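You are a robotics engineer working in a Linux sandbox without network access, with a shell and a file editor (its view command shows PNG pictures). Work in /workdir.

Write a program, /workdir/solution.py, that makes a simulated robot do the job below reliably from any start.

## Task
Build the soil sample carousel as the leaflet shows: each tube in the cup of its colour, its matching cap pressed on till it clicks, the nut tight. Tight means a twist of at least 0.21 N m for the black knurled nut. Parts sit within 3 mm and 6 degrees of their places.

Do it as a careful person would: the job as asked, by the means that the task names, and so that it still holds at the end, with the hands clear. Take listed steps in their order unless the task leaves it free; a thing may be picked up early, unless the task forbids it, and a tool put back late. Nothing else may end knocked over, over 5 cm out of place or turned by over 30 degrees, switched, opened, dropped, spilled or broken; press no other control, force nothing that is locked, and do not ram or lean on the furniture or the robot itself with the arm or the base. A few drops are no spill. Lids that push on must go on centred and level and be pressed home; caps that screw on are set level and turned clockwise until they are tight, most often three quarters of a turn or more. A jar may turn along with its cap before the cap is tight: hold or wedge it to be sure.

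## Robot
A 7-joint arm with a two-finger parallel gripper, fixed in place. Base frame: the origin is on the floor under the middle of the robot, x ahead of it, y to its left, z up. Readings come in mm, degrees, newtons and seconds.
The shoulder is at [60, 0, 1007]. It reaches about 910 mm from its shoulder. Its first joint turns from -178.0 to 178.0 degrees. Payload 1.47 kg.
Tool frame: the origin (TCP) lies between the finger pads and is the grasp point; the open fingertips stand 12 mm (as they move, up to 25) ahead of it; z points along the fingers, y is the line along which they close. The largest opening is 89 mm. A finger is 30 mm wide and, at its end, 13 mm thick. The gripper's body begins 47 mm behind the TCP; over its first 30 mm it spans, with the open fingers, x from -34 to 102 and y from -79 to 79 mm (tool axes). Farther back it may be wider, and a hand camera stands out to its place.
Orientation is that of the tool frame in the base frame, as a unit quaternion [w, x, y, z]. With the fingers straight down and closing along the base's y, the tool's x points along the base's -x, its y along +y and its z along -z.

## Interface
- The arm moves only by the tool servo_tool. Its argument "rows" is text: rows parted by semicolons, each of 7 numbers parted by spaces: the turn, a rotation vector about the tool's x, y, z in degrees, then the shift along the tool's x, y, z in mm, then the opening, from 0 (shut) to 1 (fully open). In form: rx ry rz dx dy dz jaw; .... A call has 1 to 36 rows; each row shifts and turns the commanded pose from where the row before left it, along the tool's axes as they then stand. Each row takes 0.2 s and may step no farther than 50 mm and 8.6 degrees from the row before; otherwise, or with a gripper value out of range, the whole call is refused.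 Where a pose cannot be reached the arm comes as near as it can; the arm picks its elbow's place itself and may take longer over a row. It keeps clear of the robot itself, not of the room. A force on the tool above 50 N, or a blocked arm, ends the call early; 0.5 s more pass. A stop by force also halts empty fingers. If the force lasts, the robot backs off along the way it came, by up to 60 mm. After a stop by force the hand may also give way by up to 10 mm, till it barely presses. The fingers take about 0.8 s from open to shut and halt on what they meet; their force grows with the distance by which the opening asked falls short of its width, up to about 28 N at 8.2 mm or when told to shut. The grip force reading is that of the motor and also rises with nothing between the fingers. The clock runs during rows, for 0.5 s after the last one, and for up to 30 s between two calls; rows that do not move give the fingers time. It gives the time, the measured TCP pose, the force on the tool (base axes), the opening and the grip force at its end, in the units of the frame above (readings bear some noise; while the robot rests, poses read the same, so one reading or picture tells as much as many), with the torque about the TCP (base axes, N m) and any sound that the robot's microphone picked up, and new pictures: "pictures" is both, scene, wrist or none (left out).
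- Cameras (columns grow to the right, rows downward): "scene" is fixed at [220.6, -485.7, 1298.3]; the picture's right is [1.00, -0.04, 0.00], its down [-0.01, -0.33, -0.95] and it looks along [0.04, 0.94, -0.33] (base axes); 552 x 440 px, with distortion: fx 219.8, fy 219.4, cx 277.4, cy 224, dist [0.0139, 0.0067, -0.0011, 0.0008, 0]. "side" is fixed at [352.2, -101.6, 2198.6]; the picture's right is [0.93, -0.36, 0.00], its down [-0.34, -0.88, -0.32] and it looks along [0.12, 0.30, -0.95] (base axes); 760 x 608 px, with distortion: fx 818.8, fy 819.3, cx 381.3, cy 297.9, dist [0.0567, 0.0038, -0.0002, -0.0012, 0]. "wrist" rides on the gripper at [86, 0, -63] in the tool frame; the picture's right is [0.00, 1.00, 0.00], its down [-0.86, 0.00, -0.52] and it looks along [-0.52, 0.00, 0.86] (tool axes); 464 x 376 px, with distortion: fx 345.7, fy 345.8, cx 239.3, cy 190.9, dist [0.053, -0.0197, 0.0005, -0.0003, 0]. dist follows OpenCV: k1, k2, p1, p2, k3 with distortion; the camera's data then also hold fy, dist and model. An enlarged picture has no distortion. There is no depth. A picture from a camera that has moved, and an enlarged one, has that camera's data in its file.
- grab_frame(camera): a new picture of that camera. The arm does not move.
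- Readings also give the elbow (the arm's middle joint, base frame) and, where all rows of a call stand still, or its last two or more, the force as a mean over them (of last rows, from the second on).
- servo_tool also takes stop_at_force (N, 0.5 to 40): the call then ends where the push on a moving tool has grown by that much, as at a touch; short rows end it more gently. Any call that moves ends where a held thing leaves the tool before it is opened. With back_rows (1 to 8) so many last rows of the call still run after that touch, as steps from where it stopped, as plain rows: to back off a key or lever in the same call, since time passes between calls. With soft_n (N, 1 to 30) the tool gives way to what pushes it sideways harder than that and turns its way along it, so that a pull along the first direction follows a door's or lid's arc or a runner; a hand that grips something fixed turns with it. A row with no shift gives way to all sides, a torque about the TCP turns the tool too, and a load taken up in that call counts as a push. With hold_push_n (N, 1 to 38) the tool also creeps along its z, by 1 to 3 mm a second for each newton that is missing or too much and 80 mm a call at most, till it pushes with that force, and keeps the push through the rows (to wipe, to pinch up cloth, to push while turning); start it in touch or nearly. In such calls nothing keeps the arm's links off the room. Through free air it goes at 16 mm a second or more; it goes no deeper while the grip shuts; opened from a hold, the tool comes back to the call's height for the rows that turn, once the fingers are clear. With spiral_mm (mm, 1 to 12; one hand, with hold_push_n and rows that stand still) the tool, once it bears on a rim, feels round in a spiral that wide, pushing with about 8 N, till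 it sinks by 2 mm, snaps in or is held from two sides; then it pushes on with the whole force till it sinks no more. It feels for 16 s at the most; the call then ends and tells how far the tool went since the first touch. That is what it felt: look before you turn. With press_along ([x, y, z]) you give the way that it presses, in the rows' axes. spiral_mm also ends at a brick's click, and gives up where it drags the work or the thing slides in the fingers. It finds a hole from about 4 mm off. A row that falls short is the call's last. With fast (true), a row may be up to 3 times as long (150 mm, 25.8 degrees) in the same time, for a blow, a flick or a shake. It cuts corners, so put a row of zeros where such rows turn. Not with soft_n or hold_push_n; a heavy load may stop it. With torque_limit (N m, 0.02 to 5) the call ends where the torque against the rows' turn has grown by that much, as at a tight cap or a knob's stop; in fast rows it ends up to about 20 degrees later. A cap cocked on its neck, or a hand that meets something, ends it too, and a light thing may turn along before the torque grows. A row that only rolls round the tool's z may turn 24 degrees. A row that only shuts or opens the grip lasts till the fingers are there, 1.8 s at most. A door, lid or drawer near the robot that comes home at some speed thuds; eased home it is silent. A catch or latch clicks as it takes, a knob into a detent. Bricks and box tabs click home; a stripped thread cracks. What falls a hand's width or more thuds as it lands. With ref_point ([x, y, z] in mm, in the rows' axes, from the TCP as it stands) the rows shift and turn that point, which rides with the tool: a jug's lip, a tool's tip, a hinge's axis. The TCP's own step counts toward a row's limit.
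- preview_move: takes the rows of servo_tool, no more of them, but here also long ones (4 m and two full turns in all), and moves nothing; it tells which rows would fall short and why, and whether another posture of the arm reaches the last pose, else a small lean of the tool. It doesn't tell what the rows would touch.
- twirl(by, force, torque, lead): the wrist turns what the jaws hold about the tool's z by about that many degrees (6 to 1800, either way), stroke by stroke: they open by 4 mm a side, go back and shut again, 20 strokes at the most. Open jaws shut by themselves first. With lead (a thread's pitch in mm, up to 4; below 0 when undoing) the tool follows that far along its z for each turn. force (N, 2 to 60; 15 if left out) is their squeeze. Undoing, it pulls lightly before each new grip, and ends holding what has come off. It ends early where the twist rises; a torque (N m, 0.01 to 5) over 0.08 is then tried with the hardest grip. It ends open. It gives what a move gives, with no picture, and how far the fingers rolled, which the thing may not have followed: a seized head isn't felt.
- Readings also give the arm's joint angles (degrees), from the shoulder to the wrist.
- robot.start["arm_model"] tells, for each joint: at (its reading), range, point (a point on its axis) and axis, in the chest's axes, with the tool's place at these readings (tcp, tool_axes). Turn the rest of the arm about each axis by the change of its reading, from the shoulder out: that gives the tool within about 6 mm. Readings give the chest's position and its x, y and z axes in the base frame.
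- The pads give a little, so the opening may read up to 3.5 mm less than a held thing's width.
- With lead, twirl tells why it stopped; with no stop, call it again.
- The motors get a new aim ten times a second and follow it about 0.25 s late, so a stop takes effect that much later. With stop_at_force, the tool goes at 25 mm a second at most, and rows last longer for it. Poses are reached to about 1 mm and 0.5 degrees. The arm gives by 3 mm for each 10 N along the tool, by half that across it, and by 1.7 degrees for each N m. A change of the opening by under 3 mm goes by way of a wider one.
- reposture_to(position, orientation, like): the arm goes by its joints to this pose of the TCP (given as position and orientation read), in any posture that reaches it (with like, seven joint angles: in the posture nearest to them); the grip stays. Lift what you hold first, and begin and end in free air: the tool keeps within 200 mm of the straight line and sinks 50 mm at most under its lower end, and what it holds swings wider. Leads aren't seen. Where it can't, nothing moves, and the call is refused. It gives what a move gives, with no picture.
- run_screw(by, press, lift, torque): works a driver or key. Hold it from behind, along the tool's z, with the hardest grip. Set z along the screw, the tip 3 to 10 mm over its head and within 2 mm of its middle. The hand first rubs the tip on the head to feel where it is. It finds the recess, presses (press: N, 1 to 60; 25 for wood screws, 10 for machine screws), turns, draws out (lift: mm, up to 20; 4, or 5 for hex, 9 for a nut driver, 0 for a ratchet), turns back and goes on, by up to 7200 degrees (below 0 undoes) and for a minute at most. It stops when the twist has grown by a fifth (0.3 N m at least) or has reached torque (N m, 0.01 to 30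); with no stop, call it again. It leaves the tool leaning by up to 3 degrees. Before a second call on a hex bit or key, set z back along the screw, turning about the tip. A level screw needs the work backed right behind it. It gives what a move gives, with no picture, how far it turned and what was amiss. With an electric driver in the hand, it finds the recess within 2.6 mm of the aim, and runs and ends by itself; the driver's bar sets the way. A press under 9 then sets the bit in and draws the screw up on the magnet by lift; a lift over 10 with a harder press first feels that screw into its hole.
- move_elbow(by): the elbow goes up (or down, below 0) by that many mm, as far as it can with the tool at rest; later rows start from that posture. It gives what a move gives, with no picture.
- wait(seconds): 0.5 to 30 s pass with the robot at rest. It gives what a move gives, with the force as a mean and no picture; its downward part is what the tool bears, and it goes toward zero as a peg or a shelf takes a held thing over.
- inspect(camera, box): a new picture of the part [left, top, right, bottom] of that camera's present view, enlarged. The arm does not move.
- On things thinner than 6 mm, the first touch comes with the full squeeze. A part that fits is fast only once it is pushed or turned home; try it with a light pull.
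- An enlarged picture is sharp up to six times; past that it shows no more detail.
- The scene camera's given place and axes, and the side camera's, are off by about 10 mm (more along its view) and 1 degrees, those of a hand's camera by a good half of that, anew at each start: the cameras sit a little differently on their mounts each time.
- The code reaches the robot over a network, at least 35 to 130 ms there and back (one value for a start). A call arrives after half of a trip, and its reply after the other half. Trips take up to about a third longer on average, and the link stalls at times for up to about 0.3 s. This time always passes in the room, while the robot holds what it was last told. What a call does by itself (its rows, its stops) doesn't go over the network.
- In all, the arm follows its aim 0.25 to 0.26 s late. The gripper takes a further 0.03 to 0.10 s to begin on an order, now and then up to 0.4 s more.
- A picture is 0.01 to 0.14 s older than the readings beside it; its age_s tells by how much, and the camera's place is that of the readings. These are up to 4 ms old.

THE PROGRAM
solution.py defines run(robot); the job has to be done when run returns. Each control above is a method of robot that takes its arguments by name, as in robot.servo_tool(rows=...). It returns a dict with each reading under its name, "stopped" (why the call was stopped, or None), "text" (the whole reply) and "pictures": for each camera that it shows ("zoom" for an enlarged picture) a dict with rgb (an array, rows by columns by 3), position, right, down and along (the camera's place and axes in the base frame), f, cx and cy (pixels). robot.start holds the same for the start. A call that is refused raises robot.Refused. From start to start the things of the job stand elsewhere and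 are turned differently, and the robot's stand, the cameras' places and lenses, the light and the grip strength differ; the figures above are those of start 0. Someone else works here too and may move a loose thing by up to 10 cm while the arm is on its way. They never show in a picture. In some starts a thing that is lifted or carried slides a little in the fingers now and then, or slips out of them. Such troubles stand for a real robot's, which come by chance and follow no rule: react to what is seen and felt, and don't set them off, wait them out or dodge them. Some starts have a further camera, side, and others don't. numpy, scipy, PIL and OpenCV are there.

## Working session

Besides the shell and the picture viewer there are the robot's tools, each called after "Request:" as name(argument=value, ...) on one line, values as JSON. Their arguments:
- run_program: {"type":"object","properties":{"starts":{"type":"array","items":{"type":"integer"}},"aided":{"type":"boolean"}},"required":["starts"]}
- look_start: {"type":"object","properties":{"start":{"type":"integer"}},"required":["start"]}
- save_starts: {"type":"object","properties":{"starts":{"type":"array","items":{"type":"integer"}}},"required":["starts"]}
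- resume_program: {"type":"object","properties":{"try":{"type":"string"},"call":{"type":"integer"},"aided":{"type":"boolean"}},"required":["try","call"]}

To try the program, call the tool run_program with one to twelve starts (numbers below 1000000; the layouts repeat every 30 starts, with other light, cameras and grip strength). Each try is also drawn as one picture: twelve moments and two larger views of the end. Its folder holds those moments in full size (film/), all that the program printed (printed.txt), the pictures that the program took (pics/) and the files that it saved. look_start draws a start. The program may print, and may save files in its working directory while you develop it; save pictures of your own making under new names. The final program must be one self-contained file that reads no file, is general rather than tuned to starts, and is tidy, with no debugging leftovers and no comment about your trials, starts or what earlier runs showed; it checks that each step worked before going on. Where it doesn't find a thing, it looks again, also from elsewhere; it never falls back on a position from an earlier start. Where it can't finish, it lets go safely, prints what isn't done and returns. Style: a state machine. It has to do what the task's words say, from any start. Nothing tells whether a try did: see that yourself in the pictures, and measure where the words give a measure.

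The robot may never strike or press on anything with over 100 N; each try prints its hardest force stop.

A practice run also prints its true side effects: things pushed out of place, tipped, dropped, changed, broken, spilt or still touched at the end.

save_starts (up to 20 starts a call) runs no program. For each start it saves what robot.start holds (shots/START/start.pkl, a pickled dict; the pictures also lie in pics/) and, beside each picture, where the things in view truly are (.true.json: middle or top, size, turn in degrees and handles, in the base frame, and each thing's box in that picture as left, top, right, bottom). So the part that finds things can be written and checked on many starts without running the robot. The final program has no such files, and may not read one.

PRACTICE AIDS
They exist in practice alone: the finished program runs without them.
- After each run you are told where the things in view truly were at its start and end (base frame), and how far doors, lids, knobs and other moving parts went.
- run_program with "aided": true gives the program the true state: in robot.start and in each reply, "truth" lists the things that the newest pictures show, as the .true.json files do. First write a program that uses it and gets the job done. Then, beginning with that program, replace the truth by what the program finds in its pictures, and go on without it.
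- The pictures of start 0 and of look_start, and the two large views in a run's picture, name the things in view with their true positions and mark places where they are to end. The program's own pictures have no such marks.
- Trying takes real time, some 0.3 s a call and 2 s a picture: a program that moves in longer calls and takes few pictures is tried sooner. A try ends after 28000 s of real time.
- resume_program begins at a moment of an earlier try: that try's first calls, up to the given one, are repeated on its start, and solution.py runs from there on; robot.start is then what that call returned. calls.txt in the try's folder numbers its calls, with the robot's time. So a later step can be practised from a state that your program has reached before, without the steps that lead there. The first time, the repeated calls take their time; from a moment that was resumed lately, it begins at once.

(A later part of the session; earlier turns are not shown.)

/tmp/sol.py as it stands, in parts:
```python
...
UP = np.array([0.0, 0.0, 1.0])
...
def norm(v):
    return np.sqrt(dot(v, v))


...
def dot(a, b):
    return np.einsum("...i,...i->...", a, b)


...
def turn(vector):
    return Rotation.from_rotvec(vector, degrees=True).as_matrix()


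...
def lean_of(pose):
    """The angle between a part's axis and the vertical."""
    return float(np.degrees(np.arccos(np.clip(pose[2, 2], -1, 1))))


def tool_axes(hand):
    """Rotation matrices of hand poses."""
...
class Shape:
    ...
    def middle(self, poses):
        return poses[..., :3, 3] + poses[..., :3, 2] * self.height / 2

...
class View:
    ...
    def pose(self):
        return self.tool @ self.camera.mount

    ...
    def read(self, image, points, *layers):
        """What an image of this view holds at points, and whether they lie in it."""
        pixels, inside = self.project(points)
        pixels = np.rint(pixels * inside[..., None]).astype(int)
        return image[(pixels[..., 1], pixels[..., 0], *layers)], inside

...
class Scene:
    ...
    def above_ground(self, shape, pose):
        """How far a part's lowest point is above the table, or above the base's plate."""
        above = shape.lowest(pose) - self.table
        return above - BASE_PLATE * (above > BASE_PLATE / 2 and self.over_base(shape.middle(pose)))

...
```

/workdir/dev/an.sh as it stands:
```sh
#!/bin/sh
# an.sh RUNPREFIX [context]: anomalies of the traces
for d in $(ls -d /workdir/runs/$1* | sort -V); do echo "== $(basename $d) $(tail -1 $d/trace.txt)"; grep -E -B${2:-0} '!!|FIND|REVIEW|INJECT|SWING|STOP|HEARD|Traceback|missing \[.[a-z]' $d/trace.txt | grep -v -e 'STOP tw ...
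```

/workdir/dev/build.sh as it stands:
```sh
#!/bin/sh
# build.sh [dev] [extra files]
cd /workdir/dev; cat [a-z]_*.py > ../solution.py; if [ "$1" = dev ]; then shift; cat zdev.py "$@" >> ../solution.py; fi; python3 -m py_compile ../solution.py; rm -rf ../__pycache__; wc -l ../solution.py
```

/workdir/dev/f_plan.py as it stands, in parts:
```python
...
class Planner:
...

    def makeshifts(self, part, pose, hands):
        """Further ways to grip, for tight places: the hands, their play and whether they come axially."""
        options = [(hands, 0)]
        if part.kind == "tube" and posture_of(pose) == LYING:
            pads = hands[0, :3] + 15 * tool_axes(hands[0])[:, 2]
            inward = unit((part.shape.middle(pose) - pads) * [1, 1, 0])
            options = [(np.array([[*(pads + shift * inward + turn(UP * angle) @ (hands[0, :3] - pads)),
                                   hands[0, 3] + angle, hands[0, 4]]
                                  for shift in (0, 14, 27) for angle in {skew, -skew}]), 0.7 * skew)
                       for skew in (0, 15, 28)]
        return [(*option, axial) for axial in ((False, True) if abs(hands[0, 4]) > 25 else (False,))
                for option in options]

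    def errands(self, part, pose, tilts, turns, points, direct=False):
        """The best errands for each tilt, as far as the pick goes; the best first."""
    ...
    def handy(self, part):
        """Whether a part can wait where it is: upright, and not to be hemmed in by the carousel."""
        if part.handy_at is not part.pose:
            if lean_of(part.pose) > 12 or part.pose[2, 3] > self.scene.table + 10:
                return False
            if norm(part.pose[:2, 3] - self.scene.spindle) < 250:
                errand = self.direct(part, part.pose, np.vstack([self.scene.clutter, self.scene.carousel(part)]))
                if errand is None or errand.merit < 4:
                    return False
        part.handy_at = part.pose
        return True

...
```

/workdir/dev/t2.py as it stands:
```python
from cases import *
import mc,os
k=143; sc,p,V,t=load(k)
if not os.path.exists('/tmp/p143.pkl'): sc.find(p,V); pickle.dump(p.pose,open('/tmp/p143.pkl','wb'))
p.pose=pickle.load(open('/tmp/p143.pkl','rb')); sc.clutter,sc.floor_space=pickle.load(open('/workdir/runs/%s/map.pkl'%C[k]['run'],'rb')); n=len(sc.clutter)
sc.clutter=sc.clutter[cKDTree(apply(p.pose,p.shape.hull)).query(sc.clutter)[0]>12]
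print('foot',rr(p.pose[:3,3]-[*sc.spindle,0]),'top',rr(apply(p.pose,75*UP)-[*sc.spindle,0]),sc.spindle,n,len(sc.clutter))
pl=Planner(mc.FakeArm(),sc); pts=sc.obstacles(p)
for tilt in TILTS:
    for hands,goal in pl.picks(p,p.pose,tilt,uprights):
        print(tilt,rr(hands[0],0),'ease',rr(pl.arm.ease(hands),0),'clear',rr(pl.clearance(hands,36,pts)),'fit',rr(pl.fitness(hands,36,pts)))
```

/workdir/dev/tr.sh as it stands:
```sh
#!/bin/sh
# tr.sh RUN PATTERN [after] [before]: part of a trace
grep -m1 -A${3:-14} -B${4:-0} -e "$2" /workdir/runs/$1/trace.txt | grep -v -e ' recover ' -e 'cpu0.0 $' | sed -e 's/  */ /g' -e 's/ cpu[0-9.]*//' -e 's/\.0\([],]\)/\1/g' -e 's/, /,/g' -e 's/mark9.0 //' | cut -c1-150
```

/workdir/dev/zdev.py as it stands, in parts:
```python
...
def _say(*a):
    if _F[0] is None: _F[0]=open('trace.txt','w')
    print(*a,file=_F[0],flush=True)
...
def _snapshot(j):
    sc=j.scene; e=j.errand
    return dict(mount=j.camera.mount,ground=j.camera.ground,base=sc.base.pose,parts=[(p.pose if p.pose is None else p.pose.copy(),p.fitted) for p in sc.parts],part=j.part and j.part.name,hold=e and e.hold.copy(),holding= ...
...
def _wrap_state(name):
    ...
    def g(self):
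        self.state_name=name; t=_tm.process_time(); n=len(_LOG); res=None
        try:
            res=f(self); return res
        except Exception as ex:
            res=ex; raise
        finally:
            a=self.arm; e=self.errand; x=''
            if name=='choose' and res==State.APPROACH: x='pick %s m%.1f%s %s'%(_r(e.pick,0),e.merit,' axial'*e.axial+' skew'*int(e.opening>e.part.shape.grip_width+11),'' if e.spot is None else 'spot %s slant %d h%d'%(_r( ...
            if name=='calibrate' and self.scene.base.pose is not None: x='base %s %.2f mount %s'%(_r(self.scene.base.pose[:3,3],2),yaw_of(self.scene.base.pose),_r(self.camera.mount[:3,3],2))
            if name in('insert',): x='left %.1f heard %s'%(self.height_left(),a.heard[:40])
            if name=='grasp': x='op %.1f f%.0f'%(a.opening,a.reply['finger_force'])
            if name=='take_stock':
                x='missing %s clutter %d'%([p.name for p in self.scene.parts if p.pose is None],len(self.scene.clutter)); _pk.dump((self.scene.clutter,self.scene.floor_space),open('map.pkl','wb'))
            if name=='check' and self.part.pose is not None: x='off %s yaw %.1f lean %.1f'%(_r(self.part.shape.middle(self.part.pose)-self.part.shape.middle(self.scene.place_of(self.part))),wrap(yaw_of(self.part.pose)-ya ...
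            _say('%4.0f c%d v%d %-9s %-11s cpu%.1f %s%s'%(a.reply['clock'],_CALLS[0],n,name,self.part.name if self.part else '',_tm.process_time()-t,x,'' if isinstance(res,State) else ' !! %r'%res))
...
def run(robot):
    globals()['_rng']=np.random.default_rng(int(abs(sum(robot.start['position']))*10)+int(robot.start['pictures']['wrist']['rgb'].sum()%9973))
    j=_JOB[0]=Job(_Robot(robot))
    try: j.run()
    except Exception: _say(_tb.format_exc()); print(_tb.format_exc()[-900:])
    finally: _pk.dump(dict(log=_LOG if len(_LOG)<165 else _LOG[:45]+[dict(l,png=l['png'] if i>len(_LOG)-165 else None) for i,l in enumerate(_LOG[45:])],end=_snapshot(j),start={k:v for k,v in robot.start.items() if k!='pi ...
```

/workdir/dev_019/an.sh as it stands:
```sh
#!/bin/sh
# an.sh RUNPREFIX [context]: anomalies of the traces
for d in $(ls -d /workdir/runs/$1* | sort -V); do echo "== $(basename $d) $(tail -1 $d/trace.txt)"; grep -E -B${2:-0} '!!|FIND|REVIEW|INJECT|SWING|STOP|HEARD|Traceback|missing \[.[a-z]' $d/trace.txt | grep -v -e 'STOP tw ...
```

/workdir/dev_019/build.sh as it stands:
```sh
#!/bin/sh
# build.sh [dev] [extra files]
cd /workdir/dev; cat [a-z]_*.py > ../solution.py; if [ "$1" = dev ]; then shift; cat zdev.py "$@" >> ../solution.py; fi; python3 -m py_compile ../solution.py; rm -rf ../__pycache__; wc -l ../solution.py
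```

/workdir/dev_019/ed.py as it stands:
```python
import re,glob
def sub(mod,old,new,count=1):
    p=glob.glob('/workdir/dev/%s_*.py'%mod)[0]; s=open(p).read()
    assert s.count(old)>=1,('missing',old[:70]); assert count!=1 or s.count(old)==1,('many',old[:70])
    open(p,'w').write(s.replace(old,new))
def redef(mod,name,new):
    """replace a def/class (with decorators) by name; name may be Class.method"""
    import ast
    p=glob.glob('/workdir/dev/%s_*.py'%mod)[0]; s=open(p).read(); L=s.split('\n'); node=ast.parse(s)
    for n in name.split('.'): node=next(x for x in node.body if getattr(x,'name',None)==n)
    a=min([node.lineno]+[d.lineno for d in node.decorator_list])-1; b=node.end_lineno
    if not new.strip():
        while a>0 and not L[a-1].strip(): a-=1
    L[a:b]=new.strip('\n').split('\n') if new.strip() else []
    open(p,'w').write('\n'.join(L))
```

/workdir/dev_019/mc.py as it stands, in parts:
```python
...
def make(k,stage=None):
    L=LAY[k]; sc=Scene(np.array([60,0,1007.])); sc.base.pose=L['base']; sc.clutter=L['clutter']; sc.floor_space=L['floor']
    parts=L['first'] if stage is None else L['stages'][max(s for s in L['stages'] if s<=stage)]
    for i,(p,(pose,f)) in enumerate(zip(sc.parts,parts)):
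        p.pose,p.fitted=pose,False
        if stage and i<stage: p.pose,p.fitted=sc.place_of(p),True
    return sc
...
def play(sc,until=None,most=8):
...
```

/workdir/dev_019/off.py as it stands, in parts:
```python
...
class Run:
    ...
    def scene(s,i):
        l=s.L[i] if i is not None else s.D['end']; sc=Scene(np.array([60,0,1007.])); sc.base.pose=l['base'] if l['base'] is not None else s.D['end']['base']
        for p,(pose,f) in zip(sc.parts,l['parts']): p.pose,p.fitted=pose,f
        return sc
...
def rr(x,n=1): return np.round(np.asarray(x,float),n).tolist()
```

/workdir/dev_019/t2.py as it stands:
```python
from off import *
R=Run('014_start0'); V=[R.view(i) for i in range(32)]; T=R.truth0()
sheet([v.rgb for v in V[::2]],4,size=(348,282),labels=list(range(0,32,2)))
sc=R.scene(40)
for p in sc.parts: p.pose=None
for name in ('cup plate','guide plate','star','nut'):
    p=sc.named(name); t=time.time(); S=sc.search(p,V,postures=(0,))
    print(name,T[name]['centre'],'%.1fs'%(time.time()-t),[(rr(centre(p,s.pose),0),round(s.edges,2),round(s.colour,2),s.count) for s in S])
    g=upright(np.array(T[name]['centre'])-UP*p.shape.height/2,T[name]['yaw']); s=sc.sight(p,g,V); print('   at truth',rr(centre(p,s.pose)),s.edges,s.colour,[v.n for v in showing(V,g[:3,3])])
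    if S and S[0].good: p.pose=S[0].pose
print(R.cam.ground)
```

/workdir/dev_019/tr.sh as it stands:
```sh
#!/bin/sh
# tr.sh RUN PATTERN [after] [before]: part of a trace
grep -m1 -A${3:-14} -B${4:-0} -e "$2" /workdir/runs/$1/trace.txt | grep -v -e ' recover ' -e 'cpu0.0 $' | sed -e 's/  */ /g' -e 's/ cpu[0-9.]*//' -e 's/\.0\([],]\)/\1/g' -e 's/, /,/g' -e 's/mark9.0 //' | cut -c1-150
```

```bash
cd /workdir/dev && export OMP_NUM_THREADS=1 OPENBLAS_NUM_THREADS=1 && python3 - <<'E'
from ed import *
redef('f','Planner.makeshifts','''
    def makeshifts(self, part, pose, hands):
        """Further ways to grip, for tight places: the hands, their play and whether they come axially."""
        options = [(hands, 0)]
        if part.kind == "tube" and 12 < lean_of(pose) < 168:
            pads, axis = hands[0, :3] + 15 * tool_axes(hands[0])[:, 2], pose[:3, 2]
            inward = axis * np.sign(dot(axis, part.shape.middle(pose) - pads))
            options = [(np.array([[*(pads + shift * inward + turn(UP * angle) @ (hands[0, :3] - pads)),
                                   hands[0, 3] + angle, hands[0, 4]] for shift in (0, 14, 27)
                                  for angle in np.unique([skew, -skew]) / norm(axis[:2])]), 0.7 * skew)
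                       for skew in (0, 15, 28)]
        return [(*option, axial) for axial in ((False, True) if abs(hands[0, 4]) > 25 else (False,))
                for option in options]
''')
sub('f','''            if lean_of(part.pose) > 12 or part.pose[2, 3] > self.scene.table + 10:
''','''            if lean_of(part.pose) > 5 or self.scene.above_ground(part.shape, part.pose) > 3:
''')
E
cat >> t2.py <<'E'
print(mc.play(sc,p,6))
E
sed -i 's/^for tilt in TILTS:/for tilt in []:/' t2.py; python3 t2.py; cat > t1.py <<'E'
from off import *
import mc
for k in range(20):
    sc=mc.make(k); print(k,[(p.name,round(lean_of(p.pose)),rr(sc.above_ground(p.shape,p.pose))) for p in sc.parts if (lean_of(p.pose)>2 or abs(sc.above_ground(p.shape,p.pose))>1.5)],end='; ')
E
python3 t1.py
```

```text
foot [25.5, -41.1, 847.3] top [-16.9, -34.4, 908.8] [502.0838231  402.95231602] 3642 3642
(True, ['t0>24 m6s19', 'fit m13'])
0 []; 1 []; 2 []; 3 []; 4 []; 5 []; 6 [('red tube', 90, -0.8)]; 7 []; 8 [('purple tube', 90, -0.2)]; 9 []; 10 []; 11 [('blue tube', 82, 0.4)]; 12 []; 13 [('yellow tube', 81, -0.3)]; 14 []; 15 [('blue tube', 90, -0.1)]; 16 [('blue tube', 91, 0.3)]; 17 []; 18 [('red tube', 92, -1.5)]; 19 []; 
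```

```bash
cd /workdir/dev && python3 - <<'E'
s=open('zdev.py').read()
old=s[s.index("    finally: _pk.dump("):]
new='''    finally:
        sv=[i for i,l in enumerate(_LOG) if l['state']=='survey']; drop=set(sv[62:-32]); rest=[i for i in range(len(_LOG)) if i not in drop]; drop|=set(rest[170:-30])
        _pk.dump(dict(log=[dict(l,png=None) if i in drop else l for i,l in enumerate(_LOG)],end=_snapshot(j),start={k:v for k,v in robot.start.items() if k!='pictures'},wrist=robot.start['pictures']['wrist']),open('log.pkl','wb')); _say('real %.0f cpu %.0f'%(_tm.time()-_T0,_tm.process_time()))
'''
open('zdev.py','w').write(s.replace(old,new))
E
ls -la ../runs/020_*/log.pkl | awk '{print $5/1e6}' | tr '\n' ' '; sh build.sh dev
```

```text
37.8978 24.4924 24.5628 25.8484 33.3773 28.2456 29.1091 23.3218 25.0698 36.1029 26.3044 35.3399 2311 ../solution.py
```

Request:
run_program(starts=[120,121,122,123,124,125,126,127,128,129,131,133], aided=true)

```text
start 120: the program ran to its end; ended at 1449 s after 851 calls; force stops 0; side effects: none; picture: runs/021_start120/film.png
truly, at the start (base frame, mm): brass collar middle [499.0, 246.0, 744.0], turned -73.0 degrees; white cup plate middle [386.0, 595.0, 762.0], turned -112.0 degrees; grey guide plate middle [694.0, 337.0, 761.0], turned -124.0 degrees; orange star keeper middle [853.0, 243.0, 750.0], turned -142.0 degrees; red sample tube middle [403.0, 271.0, 777.0], turned -142.0 degrees; yellow sample tube middle [520.0, 358.0, 783.0], turned 5.0 degrees; green sample tube middle [248.0, 646.0, 777.0], turned -167.0 degrees; blue sample tube middle [213.0, 610.0, 777.0], turned -71.0 degrees; purple sample tube middle [385.0, 344.0, 777.0], turned 92.0 degrees; red tube cap middle [545.0, 559.0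, 747.0], turned -15.0 degrees; yellow tube cap middle [646.0, 467.0, 747.0], turned -116.0 degrees; green tube cap middle [708.0, 33.0, 747.0], turned -120.0 degrees; blue tube cap middle [615.0, 235.0, 747.0], turned 176.0 degrees; purple tube cap middle [563.0, 299.0, 747.0], turned -3.0 degrees; black knurled nut middle [555.0, 139.0, 750.0], turned 157.0 degrees
truly, at the end (base frame, mm): brass collar middle [502.0, 403.0, 796.0], turned -61.0 degrees; white cup plate middle [502.0, 403.0, 823.0], turned -46.0 degrees; grey guide plate middle [502.0, 403.0, 866.0], turned -46.0 degrees; orange star keeper middle [499.0, 400.0, 897.0], turned -45.0 degrees; red sample tube middle [468.0, 371.0, 842.0], turned -154.0 degrees; yellow sample tube middle [522.0, 361.0, 842.0], turned 22.0 degrees; green sample tube middle [547.0, 409.0, 842.0], turned -3.0 degrees; blue sample tube middle [511.0, 447.0, 842.0], turned -174.0 degrees; purple sample tube middle [462.0, 424.0, 842.0], turned 71.0 degrees; red tube cap middle [468.0, 371.0, 879.0], turned 95.0 degrees; yellow tube cap middle [522.0, 361.0, 879.0], turned 112.0 degrees; green tube cap middle [547.0, 409.0, 879.0], turned 9.0 degrees; blue tube cap middle [511.0, 447.0, 879.0], turned -173.0 degrees; purple tube cap middle [462.0, 424.0, 879.0], turned -3.0 degrees; black knurled nut middle [502.0, 403.0, 917.0], turned 174.0 degrees; carousel leaflet middle [771.0, 589.0, 873.0], turned -38.0 degrees
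grasp: the blue tube slipped out of the fingers
carry: the purple cap slipped out of the fingers
approach: the purple cap is not where it was
The carousel is built.

start 121: the program ran to its end; ended at 1234 s after 709 calls; force stops 0; side effects: none; picture: runs/021_start121/film.png
truly, at the start (base frame, mm): brass collar middle [442.0, 269.0, 744.0], turned 173.0 degrees; white cup plate middle [229.0, 636.0, 762.0], turned -80.0 degrees; grey guide plate middle [583.0, 295.0, 761.0], turned 134.0 degrees; orange star keeper middle [607.0, 47.0, 750.0], turned 19.0 degrees; red sample tube middle [216.0, 457.0, 777.0], turned 53.0 degrees; yellow sample tube middle [477.0, 415.0, 777.0], turned -152.0 degrees; green sample tube middle [238.0, 388.0, 777.0], turned -179.0 degrees; blue sample tube middle [324.0, 279.0, 777.0], turned -9.0 degrees; purple sample tube middle [316.0, 475.0, 777.0], turned 52.0 degrees; red tube cap middle [391.0, 234.0, 747.0], turned -94.0 degrees; yellow tube cap middle [449.0, 160.0, 747.0], turned -8.0 degrees; green tube cap middle [519.0, 117.0, 747.0], turned -100.0 degrees; blue tube cap middle [381.0, 521.0, 747.0], turned -158.0 degrees; purple tube cap middle [240.0, 295.0, 747.0], turned -88.0 degrees; black knurled nut middle [662.0, 144.0, 750.0], turned 111.0 degrees
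truly, at the end (base frame, mm): brass collar middle [396.0, 368.0, 796.0], turned -169.0 degrees; white cup plate middle [396.0, 368.0, 823.0], turned -46.0 degrees; grey guide plate middle [396.0, 368.0, 866.0], turned -46.0 degrees; orange star keeper middle [393.0, 365.0, 897.0], turned -45.0 degrees; red sample tube middle [362.0, 336.0, 842.0], turned 33.0 degrees; yellow sample tube middle [416.0, 327.0, 842.0], turned 120.0 degrees; green sample tube middle [442.0, 374.0, 842.0], turned 139.0 degrees; blue sample tube middle [405.0, 413.0, 842.0], turned 169.0 degrees; purple sample tube middle [355.0, 389.0, 842.0], turned 102.0 degrees; red tube cap middle [362.0, 336.0, 879.0], turned -4.0 degrees; yellow tube cap middle [416.0, 327.0, 879.0], turned 69.0 degrees; green tube cap middle [442.0, 374.0, 879.0], turned -7.0 degrees; blue tube cap middle [405.0, 413.0, 879.0], turned -180.0 degrees; purple tube cap middle [355.0, 389.0, 879.0], turned 162.0 degrees; black knurled nut middle [396.0, 368.0, 917.0], turned 126.0 degrees; carousel leaflet middle [632.0, 595.0, 873.0], turned -55.0 degrees
grasp: the red tube slipped out of the fingers
carry: the green cap slipped out of the fingers
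carry: the green cap slipped out of the fingers
grasp: the fingers did not close on the star
The carousel is built.

start 122: the program ran to its end; ended at 1335 s after 804 calls; force stops 0; side effects: none; picture: runs/021_start122/film.png
truly, at the start (base frame, mm): brass collar middle [599.0, 186.0, 744.0], turned -72.0 degrees; white cup plate middle [368.0, 629.0, 762.0], turned -69.0 degrees; grey guide plate middle [708.0, 275.0, 761.0], turned 54.0 degrees; orange star keeper middle [770.0, 64.0, 750.0], turned 77.0 degrees; red sample tube middle [486.0, 347.0, 783.0], turned 166.0 degrees; yellow sample tube middle [612.0, 388.0, 783.0], turned 27.0 degrees; green sample tube middle [330.0, 475.0, 777.0], turned 75.0 degrees; blue sample tube middle [221.0, 700.0, 777.0], turned 165.0 degrees; purple sample tube middle [375.0, 286.0, 777.0], turned 23.0 degrees; red tube cap middle [426.0, 227.0, 747.0], turned -141.0 degrees; yellow tube cap middle [541.0, 156.0, 747.0], turned 50.0 degrees; green tube cap middle [557.0, 236.0, 747.0], turned -96.0 degrees; blue tube cap middle [660.0, 122.0, 747.0], turned -43.0 degrees; purple tube cap middle [457.0, 459.0, 747.0], turned -132.0 degrees; black knurled nut middle [561.0, 498.0, 750.0], turned -60.0 degrees
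truly, at the end (base frame, mm): brass collar middle [538.0, 368.0, 796.0], turned -65.0 degrees; white cup plate middle [538.0, 368.0, 823.0], turned -45.0 degrees; grey guide plate middle [538.0, 368.0, 866.0], turned -45.0 degrees; orange star keeper middle [534.0, 365.0, 897.0], turned -45.0 degrees; red sample tube middle [505.0, 335.0, 842.0], turned 57.0 degrees; yellow sample tube middle [559.0, 328.0, 842.0], turned -85.0 degrees; green sample tube middle [583.0, 375.0, 842.0], turned 44.0 degrees; blue sample tube middle [545.0, 414.0, 842.0], turned 163.0 degrees; purple sample tube middle [496.0, 388.0, 842.0], turned -7.0 degrees; red tube cap middle [505.0, 335.0, 879.0], turned 120.0 degrees; yellow tube cap middle [559.0, 328.0, 879.0], turned 68.0 degrees; green tube cap middle [583.0, 375.0, 879.0], turned -5.0 degrees; blue tube cap middle [545.0, 414.0, 879.0], turned 15.0 degrees; purple tube cap middle [496.0, 388.0, 879.0], turned -143.0 degrees; black knurled nut middle [537.0, 368.0, 917.0], turned -89.0 degrees; carousel leaflet middle [764.0, 585.0, 873.0], turned -36.0 degrees
the yellow cap has turned in the fingers
set_down: the spot is not free
set_down: the spot is not free
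set_down: the spot is not free
set_down: the spot is not free
set_down: the spot is not free
set_down: the yellow cap slipped out of the fingers
carry: the yellow cap slipped out of the fingers
set_down: the yellow cap slipped out of the fingers
The carousel is built.

start 123: the program ran to its end; ended at 1231 s after 700 calls; force stops 0; side effects: none; picture: runs/021_start123/film.png
truly, at the start (base frame, mm): brass collar middle [374.0, 349.0, 744.0], turned -162.0 degrees; white cup plate middle [388.0, 552.0, 762.0], turned -40.0 degrees; grey guide plate middle [678.0, 334.0, 761.0], turned 167.0 degrees; orange star keeper middle [725.0, 99.0, 750.0], turned 57.0 degrees; red sample tube middle [469.0, 354.0, 783.0], turned 36.0 degrees; yellow sample tube middle [350.0, 672.0, 777.0], turned 2.0 degrees; green sample tube middle [276.0, 680.0, 777.0], turned 83.0 degrees; blue sample tube middle [330.0, 463.0, 777.0], turned -122.0 degrees; purple sample tube middle [301.0, 619.0, 777.0], turned -106.0 degrees; red tube cap middle [525.0, 240.0, 747.0], turned 38.0 degrees; yellow tube cap middle [443.0, 246.0, 747.0], turned -161.0 degrees; green tube cap middle [825.0, 271.0, 747.0], turned 26.0 degrees; blue tube cap middle [559.0, 107.0, 747.0], turned 15.0 degrees; purple tube cap middle [642.0, 181.0, 747.0], turned 7.0 degrees; black knurled nut middle [526.0, 512.0, 750.0], turned 160.0 degrees
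truly, at the end (base frame, mm): brass collar middle [502.0, 403.0, 796.0], turned 164.0 degrees; white cup plate middle [502.0, 403.0, 823.0], turned -45.0 degrees; grey guide plate middle [502.0, 403.0, 866.0], turned -45.0 degrees; orange star keeper middle [499.0, 400.0, 897.0], turned -45.0 degrees; red sample tube middle [469.0, 370.0, 842.0], turned -56.0 degrees; yellow sample tube middle [523.0, 362.0, 842.0], turned -9.0 degrees; green sample tube middle [547.0, 410.0, 842.0], turned 142.0 degrees; blue sample tube middle [510.0, 448.0, 842.0], turned 136.0 degrees; purple sample tube middle [461.0, 424.0, 842.0], turned -135.0 degrees; red tube cap middle [469.0, 370.0, 879.0], turned -132.0 degrees; yellow tube cap middle [523.0, 362.0, 879.0], turned -52.0 degrees; green tube cap middle [547.0, 410.0, 879.0], turned -124.0 degrees; blue tube cap middle [510.0, 448.0, 879.0], turned 82.0 degrees; purple tube cap middle [461.0, 424.0, 879.0], turned -82.0 degrees; black knurled nut middle [502.0, 403.0, 917.0], turned -1.0 degrees; carousel leaflet middle [661.0, 647.0, 873.0], turned -43.0 degrees
The carousel is built.

start 124: the program ran to its end; ended at 1100 s after 637 calls; force stops 0; side effects: none; picture: runs/021_start124/film.png
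truly, at the start (base frame, mm): brass collar middle [632.0, 77.0, 744.0], turned 159.0 degrees; white cup plate middle [402.0, 618.0, 762.0], turned 124.0 degrees; grey guide plate middle [639.0, 378.0, 761.0], turned 98.0 degrees; orange star keeper middle [686.0, 171.0, 750.0], turned -40.0 degrees; red sample tube middle [14.0, 648.0, 777.0], turned 1.0 degrees; yellow sample tube middle [359.0, 478.0, 777.0], turned -76.0 degrees; green sample tube middle [104.0, 685.0, 777.0], turned -64.0 degrees; blue sample tube middle [228.0, 595.0, 777.0], turned 22.0 degrees; purple sample tube middle [327.0, 785.0, 777.0], turned 81.0 degrees; red tube cap middle [345.0, 339.0, 747.0], turned -130.0 degrees; yellow tube cap middle [558.0, 225.0, 747.0], turned -44.0 degrees; green tube cap middle [789.0, 230.0, 747.0], turned -155.0 degrees; blue tube cap middle [256.0, 531.0, 747.0], turned -56.0 degrees; purple tube cap middle [432.0, 300.0, 747.0], turned 24.0 degrees; black knurled nut middle [468.0, 222.0, 750.0], turned -44.0 degrees
truly, at the end (base frame, mm): brass collar middle [467.0, 438.0, 796.0], turned -161.0 degrees; white cup plate middle [467.0, 438.0, 823.0], turned -45.0 degrees; grey guide plate middle [467.0, 439.0, 866.0], turned -46.0 degrees; orange star keeper middle [463.0, 436.0, 897.0], turned -45.0 degrees; red sample tube middle [434.0, 406.0, 842.0], turned -10.0 degrees; yellow sample tube middle [487.0, 397.0, 842.0], turned 64.0 degrees; green sample tube middle [512.0, 445.0, 842.0], turned 125.0 degrees; blue sample tube middle [475.0, 483.0, 842.0], turned -79.0 degrees; purple sample tube middle [427.0, 459.0, 842.0], turned -18.0 degrees; red tube cap middle [434.0, 406.0, 879.0], turned 129.0 degrees; yellow tube cap middle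 [487.0, 397.0, 879.0], turned 5.0 degrees; green tube cap middle [512.0, 445.0, 879.0], turned -127.0 degrees; blue tube cap middle [475.0, 483.0, 879.0], turned -177.0 degrees; purple tube cap middle [427.0, 459.0, 879.0], turned -65.0 degrees; black knurled nut middle [467.0, 438.0, 917.0], turned -37.0 degrees; carousel leaflet middle [750.0, 558.0, 873.0], turned -46.0 degrees
The carousel is built.

start 125: the program ran to its end; ended at 2056 s after 1337 calls; force stops 0; side effects: none; picture: runs/021_start125/film.png
truly, at the start (base frame, mm): brass collar middle [576.0, 269.0, 744.0], turned -5.0 degrees; white cup plate middle [312.0, 681.0, 762.0], turned 142.0 degrees; grey guide plate middle [634.0, 397.0, 761.0], turned -66.0 degrees; orange star keeper middle [759.0, 213.0, 750.0], turned 122.0 degrees; red sample tube middle [353.0, 367.0, 777.0], turned 104.0 degrees; yellow sample tube middle [531.0, 311.0, 777.0], turned -5.0 degrees; green sample tube middle [283.0, 392.0, 777.0], turned -167.0 degrees; blue sample tube middle [172.0, 766.0, 777.0], turned 152.0 degrees; purple sample tube middle [79.0, 576.0, 777.0], turned 31.0 degrees; red tube cap middle [430.0, 618.0, 747.0], turned 80.0 degrees; yellow tube cap middle [525.0, 589.0, 747.0], turned 45.0 degrees; green tube cap middle [646.0, 133.0, 747.0], turned -93.0 degrees; blue tube cap middle [554.0, 181.0, 747.0], turned -7.0 degrees; purple tube cap middle [319.0, 432.0, 747.0], turned -147.0 degrees; black knurled nut middle [328.0, 528.0, 750.0], turned 76.0 degrees
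truly, at the end (base frame, mm): brass collar middle [432.0, 474.0, 796.0], turned 13.0 degrees; white cup plate middle [431.0, 474.0, 823.0], turned -46.0 degrees; grey guide plate middle [431.0, 474.0, 866.0], turned -47.0 degrees; orange star keeper middle [759.0, 213.0, 750.0], turned 122.0 degrees; red sample tube middle [398.0, 443.0, 842.0], turned -17.0 degrees; yellow sample tube middle [451.0, 432.0, 842.0], turned 39.0 degrees; green sample tube middle [476.0, 479.0, 842.0], turned 164.0 degrees; blue sample tube middle [441.0, 519.0, 842.0], turned -39.0 degrees; purple sample tube middle [391.0, 495.0, 842.0], turned 1.0 degrees; red tube cap middle [303.0, 532.0, 747.0], turned -30.0 degrees; yellow tube cap middle [451.0, 432.0, 879.0], turned 102.0 degrees; green tube cap middle [476.0, 479.0, 879.0], turned 35.0 degrees; blue tube cap middle [441.0, 519.0, 879.0], turned 39.0 degrees; purple tube cap middle [391.0, 495.0, 879.0], turned 173.0 degrees; black knurled nut middle [456.0, 317.0, 750.0], turned -44.0 degrees
set_down: the purple cap slipped out of the fingers
carry: the red tube slipped out of the fingers
the green tube is no longer where it was
approach: the green tube is not where it was
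there is no way to go on with the green tube
approach: the green tube is not where it was
approach: the green tube is not where it was
giving up: a part cannot be found or taken
Not done: green tube, red cap, star, nut

start 126: the program ran to its end; ended at 1180 s after 676 calls; force stops 0; side effects: none; picture: runs/021_start126/film.png
truly, at the start (base frame, mm): brass collar middle [623.0, 17.0, 744.0], turned -58.0 degrees; white cup plate middle [316.0, 510.0, 762.0], turned -46.0 degrees; grey guide plate middle [621.0, 287.0, 761.0], turned -51.0 degrees; orange star keeper middle [660.0, 112.0, 750.0], turned -60.0 degrees; red sample tube middle [348.0, 329.0, 753.0], turned -134.0 degrees; yellow sample tube middle [454.0, 521.0, 777.0], turned 29.0 degrees; green sample tube middle [363.0, 383.0, 777.0], turned 75.0 degrees; blue sample tube middle [351.0, 660.0, 777.0], turned -61.0 degrees; purple sample tube middle [413.0, 298.0, 777.0], turned 147.0 degrees; red tube cap middle [515.0, 113.0, 747.0], turned 13.0 degrees; yellow tube cap middle [459.0, 228.0, 747.0], turned 51.0 degrees; green tube cap middle [734.0, 191.0, 747.0], turned 95.0 degrees; blue tube cap middle [377.0, 243.0, 747.0], turned -7.0 degrees; purple tube cap middle [514.0, 248.0, 747.0], turned -48.0 degrees; black knurled nut middle [505.0, 473.0, 750.0], turned 149.0 degrees
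truly, at the end (base frame, mm): brass collar middle [467.0, 367.0, 796.0], turned 5.0 degrees; white cup plate middle [467.0, 368.0, 823.0], turned -45.0 degrees; grey guide plate middle [467.0, 368.0, 866.0], turned -45.0 degrees; orange star keeper middle [464.0, 365.0, 897.0], turned -45.0 degrees; red sample tube middle [435.0, 336.0, 842.0], turned -125.0 degrees; yellow sample tube middle [488.0, 326.0, 842.0], turned 39.0 degrees; green sample tube middle [512.0, 375.0, 842.0], turned -96.0 degrees; blue sample tube middle [474.0, 413.0, 842.0], turned -51.0 degrees; purple sample tube middle [425.0, 389.0, 842.0], turned -174.0 degrees; red tube cap middle [435.0, 336.0, 879.0], turned 153.0 degrees; yellow tube cap middle [488.0, 326.0, 879.0], turned 92.0 degrees; green tube cap middle [512.0, 375.0, 879.0], turned -126.0 degrees; blue tube cap middle [474.0, 413.0, 879.0], turned -68.0 degrees; purple tube cap middle [425.0, 389.0, 879.0], turned -29.0 degrees; black knurled nut middle [467.0, 368.0, 917.0], turned -13.0 degrees; carousel leaflet middle [697.0, 550.0, 873.0], turned -29.0 degrees
The carousel is built.

start 127: the program ran to its end; ended at 1062 s after 604 calls; force stops 0; side effects: none; picture: runs/021_start127/film.png
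truly, at the start (base frame, mm): brass collar middle [492.0, 252.0, 744.0], turned -105.0 degrees; white cup plate middle [338.0, 608.0, 762.0], turned -109.0 degrees; grey guide plate middle [597.0, 309.0, 761.0], turned 138.0 degrees; orange star keeper middle [653.0, 115.0, 750.0], turned 31.0 degrees; red sample tube middle [182.0, 690.0, 777.0], turned -22.0 degrees; yellow sample tube middle [356.0, 254.0, 777.0], turned -69.0 degrees; green sample tube middle [205.0, 544.0, 777.0], turned -18.0 degrees; blue sample tube middle [323.0, 313.0, 777.0], turned 111.0 degrees; purple sample tube middle [306.0, 415.0, 777.0], turned 57.0 degrees; red tube cap middle [572.0, 437.0, 747.0], turned -115.0 degrees; yellow tube cap middle [422.0, 231.0, 747.0], turned 133.0 degrees; green tube cap middle [760.0, 245.0, 747.0], turned 153.0 degrees; blue tube cap middle [448.0, 294.0, 747.0], turned 61.0 degrees; purple tube cap middle [465.0, 156.0, 747.0], turned 96.0 degrees; black knurled nut middle [517.0, 120.0, 750.0], turned 32.0 degrees
truly, at the end (base frame, mm): brass collar middle [431.0, 403.0, 796.0], turned -58.0 degrees; white cup plate middle [432.0, 403.0, 823.0], turned -46.0 degrees; grey guide plate middle [432.0, 403.0, 866.0], turned -45.0 degrees; orange star keeper middle [428.0, 400.0, 897.0], turned -45.0 degrees; red sample tube middle [399.0, 371.0, 842.0], turned -32.0 degrees; yellow sample tube middle [452.0, 362.0, 842.0], turned -41.0 degrees; green sample tube middle [477.0, 410.0, 842.0], turned -50.0 degrees; blue sample tube middle [440.0, 449.0, 842.0], turned 1.0 degrees; purple sample tube middle [391.0, 424.0, 842.0], turned 29.0 degrees; red tube cap middle [399.0, 371.0, 879.0], turned -86.0 degrees; yellow tube cap middle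 [452.0, 362.0, 879.0], turned -108.0 degrees; green tube cap middle [477.0, 410.0, 879.0], turned 162.0 degrees; blue tube cap middle [440.0, 449.0, 879.0], turned 61.0 degrees; purple tube cap middle [391.0, 424.0, 879.0], turned -173.0 degrees; black knurled nut middle [431.0, 403.0, 917.0], turned 51.0 degrees; carousel leaflet middle [628.0, 646.0, 873.0], turned -50.0 degrees
The carousel is built.

start 128: the program ran to its end; ended at 1219 s after 678 calls; force stops 0; side effects: none; picture: runs/021_start128/film.png
truly, at the start (base frame, mm): brass collar middle [646.0, 70.0, 744.0], turned 34.0 degrees; white cup plate middle [444.0, 432.0, 762.0], turned 47.0 degrees; grey guide plate middle [713.0, 256.0, 761.0], turned 133.0 degrees; orange star keeper middle [810.0, 28.0, 750.0], turned -28.0 degrees; red sample tube middle [551.0, 251.0, 783.0], turned 133.0 degrees; yellow sample tube middle [332.0, 390.0, 777.0], turned 12.0 degrees; green sample tube middle [294.0, 469.0, 777.0], turned -94.0 degrees; blue sample tube middle [604.0, 351.0, 777.0], turned -6.0 degrees; purple sample tube middle [428.0, 269.0, 753.0], turned -124.0 degrees; red tube cap middle [352.0, 233.0, 747.0], turned -110.0 degrees; yellow tube cap middle [598.0, 21.0, 747.0], turned -141.0 degrees; green tube cap middle [547.0, 59.0, 747.0], turned -69.0 degrees; blue tube cap middle [465.0, 168.0, 747.0], turned -40.0 degrees; purple tube cap middle [652.0, 166.0, 747.0], turned 107.0 degrees; black knurled nut middle [628.0, -21.0, 750.0], turned 138.0 degrees
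truly, at the end (base frame, mm): brass collar middle [537.0, 297.0, 796.0], turned 53.0 degrees; white cup plate middle [538.0, 297.0, 823.0], turned -45.0 degrees; grey guide plate middle [538.0, 297.0, 866.0], turned -45.0 degrees; orange star keeper middle [535.0, 294.0, 897.0], turned -45.0 degrees; red sample tube middle [505.0, 264.0, 842.0], turned 153.0 degrees; yellow sample tube middle [558.0, 256.0, 842.0], turned 94.0 degrees; green sample tube middle [583.0, 304.0, 842.0], turned -125.0 degrees; blue sample tube middle [545.0, 343.0, 842.0], turned 102.0 degrees; purple sample tube middle [496.0, 318.0, 842.0], turned 155.0 degrees; red tube cap middle [505.0, 264.0, 879.0], turned -109.0 degrees; yellow tube cap middle [558.0, 256.0, 879.0], turned -131.0 degrees; green tube cap middle [583.0, 304.0, 879.0], turned 81.0 degrees; blue tube cap middle [545.0, 343.0, 879.0], turned 30.0 degrees; purple tube cap middle [496.0, 318.0, 879.0], turned 18.0 degrees; black knurled nut middle [537.0, 297.0, 917.0], turned 148.0 degrees; carousel leaflet middle [701.0, 550.0, 873.0], turned -42.0 degrees
The carousel is built.

start 129: the program ran to its end; ended at 1120 s after 654 calls; force stops 0; side effects: none; picture: runs/021_start129/film.png
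truly, at the start (base frame, mm): brass collar middle [534.0, 283.0, 744.0], turned 17.0 degrees; white cup plate middle [419.0, 564.0, 762.0], turned -71.0 degrees; grey guide plate middle [700.0, 290.0, 761.0], turned -37.0 degrees; orange star keeper middle [826.0, 181.0, 750.0], turned -90.0 degrees; red sample tube middle [221.0, 487.0, 777.0], turned 50.0 degrees; yellow sample tube middle [598.0, 336.0, 783.0], turned -126.0 degrees; green sample tube middle [268.0, 644.0, 777.0], turned 163.0 degrees; blue sample tube middle [386.0, 316.0, 777.0], turned 117.0 degrees; purple sample tube middle [467.0, 273.0, 777.0], turned -93.0 degrees; red tube cap middle [510.0, 212.0, 747.0], turned -19.0 degrees; yellow tube cap middle [467.0, 441.0, 747.0], turned -145.0 degrees; green tube cap middle [748.0, 21.0, 747.0], turned 91.0 degrees; blue tube cap middle [436.0, 354.0, 747.0], turned 4.0 degrees; purple tube cap middle [663.0, 169.0, 747.0], turned -132.0 degrees; black knurled nut middle [600.0, 146.0, 750.0], turned -107.0 degrees
truly, at the end (base frame, mm): brass collar middle [573.0, 403.0, 796.0], turned 8.0 degrees; white cup plate middle [573.0, 403.0, 823.0], turned -45.0 degrees; grey guide plate middle [573.0, 403.0, 866.0], turned -44.0 degrees; orange star keeper middle [570.0, 400.0, 897.0], turned -45.0 degrees; red sample tube middle [540.0, 370.0, 842.0], turned -30.0 degrees; yellow sample tube middle [594.0, 362.0, 842.0], turned 24.0 degrees; green sample tube middle [618.0, 411.0, 842.0], turned 82.0 degrees; blue sample tube middle [579.0, 448.0, 842.0], turned 11.0 degrees; purple sample tube middle [531.0, 424.0, 842.0], turned 158.0 degrees; red tube cap middle [540.0, 370.0, 879.0], turned 22.0 degrees; yellow tube cap middle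 [594.0, 362.0, 879.0], turned 97.0 degrees; green tube cap middle [618.0, 411.0, 879.0], turned 171.0 degrees; blue tube cap middle [579.0, 448.0, 879.0], turned -41.0 degrees; purple tube cap middle [531.0, 424.0, 879.0], turned -11.0 degrees; black knurled nut middle [573.0, 403.0, 917.0], turned -106.0 degrees; carousel leaflet middle [827.0, 578.0, 873.0], turned -36.0 degrees
insert: the blue cap stops 6 mm short of its place
The carousel is built.

start 131: the program ran to its end; ended at 1312 s after 765 calls; force stops 0; side effects: none; picture: runs/021_start131/film.png
truly, at the start (base frame, mm): brass collar middle [741.0, -102.0, 744.0], turned -53.0 degrees; white cup plate middle [667.0, 125.0, 762.0], turned -88.0 degrees; grey guide plate middle [671.0, -253.0, 761.0], turned -88.0 degrees; orange star keeper middle [598.0, -435.0, 750.0], turned 17.0 degrees; red sample tube middle [570.0, 20.0, 777.0], turned -58.0 degrees; yellow sample tube middle [669.0, 284.0, 777.0], turned -92.0 degrees; green sample tube middle [758.0, 248.0, 777.0], turned -22.0 degrees; blue sample tube middle [709.0, -194.0, 758.0], turned -158.0 degrees; purple sample tube middle [596.0, -46.0, 783.0], turned -21.0 degrees; red tube cap middle [482.0, -427.0, 747.0], turned -48.0 degrees; yellow tube cap middle [478.0, -232.0, 747.0], turned -179.0 degrees; green tube cap middle [562.0, -264.0, 747.0], turned 83.0 degrees; blue tube cap middle [739.0, -13.0, 747.0], turned -153.0 degrees; purple tube cap middle [471.0, -25.0, 747.0], turned -68.0 degrees; black knurled nut middle [537.0, -144.0, 750.0], turned -86.0 degrees
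truly, at the end (base frame, mm): brass collar middle [640.0, -70.0, 796.0], turned -46.0 degrees; white cup plate middle [640.0, -70.0, 823.0], turned -91.0 degrees; grey guide plate middle [640.0, -70.0, 866.0], turned -90.0 degrees; orange star keeper middle [636.0, -70.0, 897.0], turned -90.0 degrees; red sample tube middle [594.0, -70.0, 842.0], turned -59.0 degrees; yellow sample tube middle [626.0, -113.0, 842.0], turned -96.0 degrees; green sample tube middle [677.0, -97.0, 842.0], turned -71.0 degrees; blue sample tube middle [677.0, -43.0, 842.0], turned -156.0 degrees; purple sample tube middle [626.0, -26.0, 842.0], turned -42.0 degrees; red tube cap middle [594.0, -70.0, 879.0], turned 172.0 degrees; yellow tube cap middle [626.0, -113.0, 879.0], turned -120.0 degrees; green tube cap middle [677.0, -97.0, 879.0], turned -116.0 degrees; blue tube cap middle [677.0, -43.0, 879.0], turned -162.0 degrees; purple tube cap middle [626.0, -26.0, 879.0], turned -170.0 degrees; black knurled nut middle [640.0, -70.0, 917.0], turned 173.0 degrees; carousel leaflet middle [924.0, -177.0, 873.0], turned -104.0 degrees
set_down: the purple tube slipped out of the fingers
grasp: the fingers did not close on the cup plate
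The carousel is built.

start 133: the program ran to its end; ended at 1093 s after 599 calls; force stops 0; side effects: none; picture: runs/021_start133/film.png
truly, at the start (base frame, mm): brass collar middle [648.0, -122.0, 744.0], turned -21.0 degrees; white cup plate middle [616.0, 168.0, 762.0], turned 28.0 degrees; grey guide plate middle [602.0, -312.0, 761.0], turned -87.0 degrees; orange star keeper middle [456.0, -452.0, 750.0], turned 87.0 degrees; red sample tube middle [480.0, 144.0, 777.0], turned -156.0 degrees; yellow sample tube middle [595.0, -242.0, 758.0], turned -171.0 degrees; green sample tube middle [542.0, 40.0, 777.0], turned -3.0 degrees; blue sample tube middle [441.0, -253.0, 777.0], turned 25.0 degrees; purple sample tube middle [608.0, 26.0, 777.0], turned -24.0 degrees; red tube cap middle [449.0, -19.0, 747.0], turned -110.0 degrees; yellow tube cap middle [501.0, -354.0, 747.0], turned 83.0 degrees; green tube cap middle [404.0, -183.0, 747.0], turned -33.0 degrees; blue tube cap middle [408.0, -115.0, 747.0], turned 106.0 degrees; purple tube cap middle [421.0, -324.0, 747.0], turned 129.0 degrees; black knurled nut middle [667.0, -194.0, 750.0], turned -146.0 degrees
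truly, at the end (base frame, mm): brass collar middle [540.0, -120.0, 796.0], turned -9.0 degrees; white cup plate middle [540.0, -120.0, 823.0], turned -90.0 degrees; grey guide plate middle [540.0, -120.0, 866.0], turned -90.0 degrees; orange star keeper middle [536.0, -120.0, 897.0], turned -90.0 degrees; red sample tube middle [494.0, -121.0, 842.0], turned -166.0 degrees; yellow sample tube middle [526.0, -164.0, 842.0], turned 54.0 degrees; green sample tube middle [577.0, -147.0, 842.0], turned 16.0 degrees; blue sample tube middle [577.0, -93.0, 842.0], turned 96.0 degrees; purple sample tube middle [525.0, -76.0, 842.0], turned -143.0 degrees; red tube cap middle [494.0, -121.0, 879.0], turned 160.0 degrees; yellow tube cap middle [526.0, -164.0, 879.0], turned 143.0 degrees; green tube cap middle [577.0, -147.0, 879.0], turned 116.0 degrees; blue tube cap middle [577.0, -93.0, 879.0], turned -34.0 degrees; purple tube cap middle [525.0, -76.0, 879.0], turned 60.0 degrees; black knurled nut middle [540.0, -120.0, 917.0], turned 177.0 degrees; carousel leaflet middle [845.0, -207.0, 873.0], turned -102.0 degrees
The carousel is built.
```

```bash
cd /workdir; sh dev/an.sh 021_start125 | grep -v SWING; sh dev/tr.sh 021_start125 'REVIEW lost green tube' 8 10; echo; sh dev/tr.sh 021_start129 'stops 6 mm' 14 8
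```

```text
== 021_start125 real 3572 cpu 809
 328 c222 v47 set_down purple cap !! Trouble('the purple cap slipped out of the fingers')
 FIND purple cap ([315.0, 404.0, 747.0], 0) truth ([315.0, 404.0, 747.0], 0)
 STOP servo_tool the held thing left the tool; the commanded pose is now the measured one [470.4, 384.9, 951.9] [34.0, 18.0, 11.0, 96.0, -3.0, 65.0, -
 790 c505 v76 carry red tube !! Trouble('the red tube slipped out of the fingers')
 FIND red tube ([704.0, 262.0, 753.0], 93) truth ([704.0, 263.0, 753.0], 90)
 REVIEW lost green tube [476.0, 482.0, 843.0] truth [476.0, 479.0, 842.0]
 FIND green tube None truth ([476.0, 479.0, 842.0], 0)
 FIND green tube ([478.0, 479.0, 883.0], 148) truth ([476.0, 479.0, 842.0], 0)
1321 c850 v133 approach green tube !! Trouble('the green tube is not where it was')
 FIND green tube None truth ([476.0, 479.0, 842.0], 0)
 FIND green tube ([-177.0, 1080.0, 767.0], 54) truth ([476.0, 479.0, 842.0], 0)
 FIND green tube ([480.0, 480.0, 880.0], 149) truth ([476.0, 479.0, 842.0], 0)
1666 c1084 v201 approach green tube !! Trouble('the green tube is not where it was')
 FIND green tube None truth ([476.0, 479.0, 842.0], 0)
 FIND green tube ([476.0, 480.0, 878.0], 180) truth ([476.0, 479.0, 842.0], 0)
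1878 c1218 v238 approach green tube !! Trouble('the green tube is not where it was')
 FIND green tube None truth ([476.0, 479.0, 842.0], 0)
 FIND green tube None truth ([476.0, 479.0, 842.0], 0)
2024 c1336 v273 take_stock nut missing ['green tube'] clutter 1827
2024 c1336 v273 survey nut !! GiveUp('a part cannot be found or taken')
 sight e0.96 c0.98 n67 moved [0,0.3,0] lean 0 err [0.3,0.2,0.3] 0
1096 c703 v96 approach purple cap 
1104 c707 v97 grasp purple cap op 31.3 f28
1114 c712 v97 carry purple cap 
 hold ok=True e0.94 c0.92 d[0.17,-0,0.05] rot[0,0.2,0] err [-0,0.2,-0.1] tilt 0
 fitted purple tube e0.86 c0.64 n133 off [-0.3,-0.1,-0]
1116 c715 v97 align purple cap 
1121 c718 v98 insert purple cap left -0.3 heard snap
 fitted purple cap e0.87 c0.91 n67 off [0.1,0.9,0.7]
 REVIEW lost green tube [476,482,843] truth [476,479,842]
1125 c723 v98 check purple cap off [0.1,0.9,0.7] yaw -0.0 lean 0.2
 FIND green tube None truth ([476,479,842],0)
1149 c744 v99 search green tube 
1281 c842 v103 survey nut 
 FIND green tube ([478,479,883],148) truth ([476,479,842],0)
1281 c842 v133 take_stock nut missing [] clutter 1584

 sight e0.95 c0.98 n66 moved [0.4,-0.6,0] lean 0 err [0.3,0.3,-0.2] 0
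 684 c462 v74 approach blue cap 
 693 c466 v75 grasp blue cap op 31.8 f28
 705 c474 v75 carry blue cap 
 hold ok=True e0.98 c0.92 d[0.65,-0,0.13] rot[-0,0.3,-0] err [0.7,-0,-0.3] tilt 0
 fitted blue tube e0.89 c0.66 n133 off [0.7,0.2,0]
 708 c477 v75 align blue cap 
 PRESS at left 7.5 10 ['spiral_mm'] went [-1.1,1.7,-1.9]: 
 727 c479 v76 insert blue cap left 5.6 heard !! Trouble('the blue cap stops 6 mm short of its place')
 732 c484 v76 carry blue cap 
 hold ok=True e0.98 c0.98 d[-0.42,0.02,-0.11] rot[-0,-0.1,-0.1] err [-0.2,-0.5,-1.4] tilt 3
 fitted blue tube e0.91 c0.72 n136 off [0.5,0.3,0]
 735 c487 v76 align blue cap 
 738 c490 v77 insert blue cap left -1.2 heard snap
 fitted blue cap e0.90 c0.84 n67 off [-0.2,-0.8,0.5]
 743 c495 v77 check blue cap off [-0.2,-0.8,0.5] yaw 0.0 lean 0.3
 743 c495 v78 choose purple cap pick [663,169,767,70,0] m13.0 
 sight e0.99 c0.98 n67 moved [-0.3,0.4,0] lean 0 err [-0.5,0.5,-0.2] 0
 755 c504 v78 approach purple cap 
 763 c508 v79 grasp purple cap op 31.7 f28
 776 c514 v79 carry purple cap 
```

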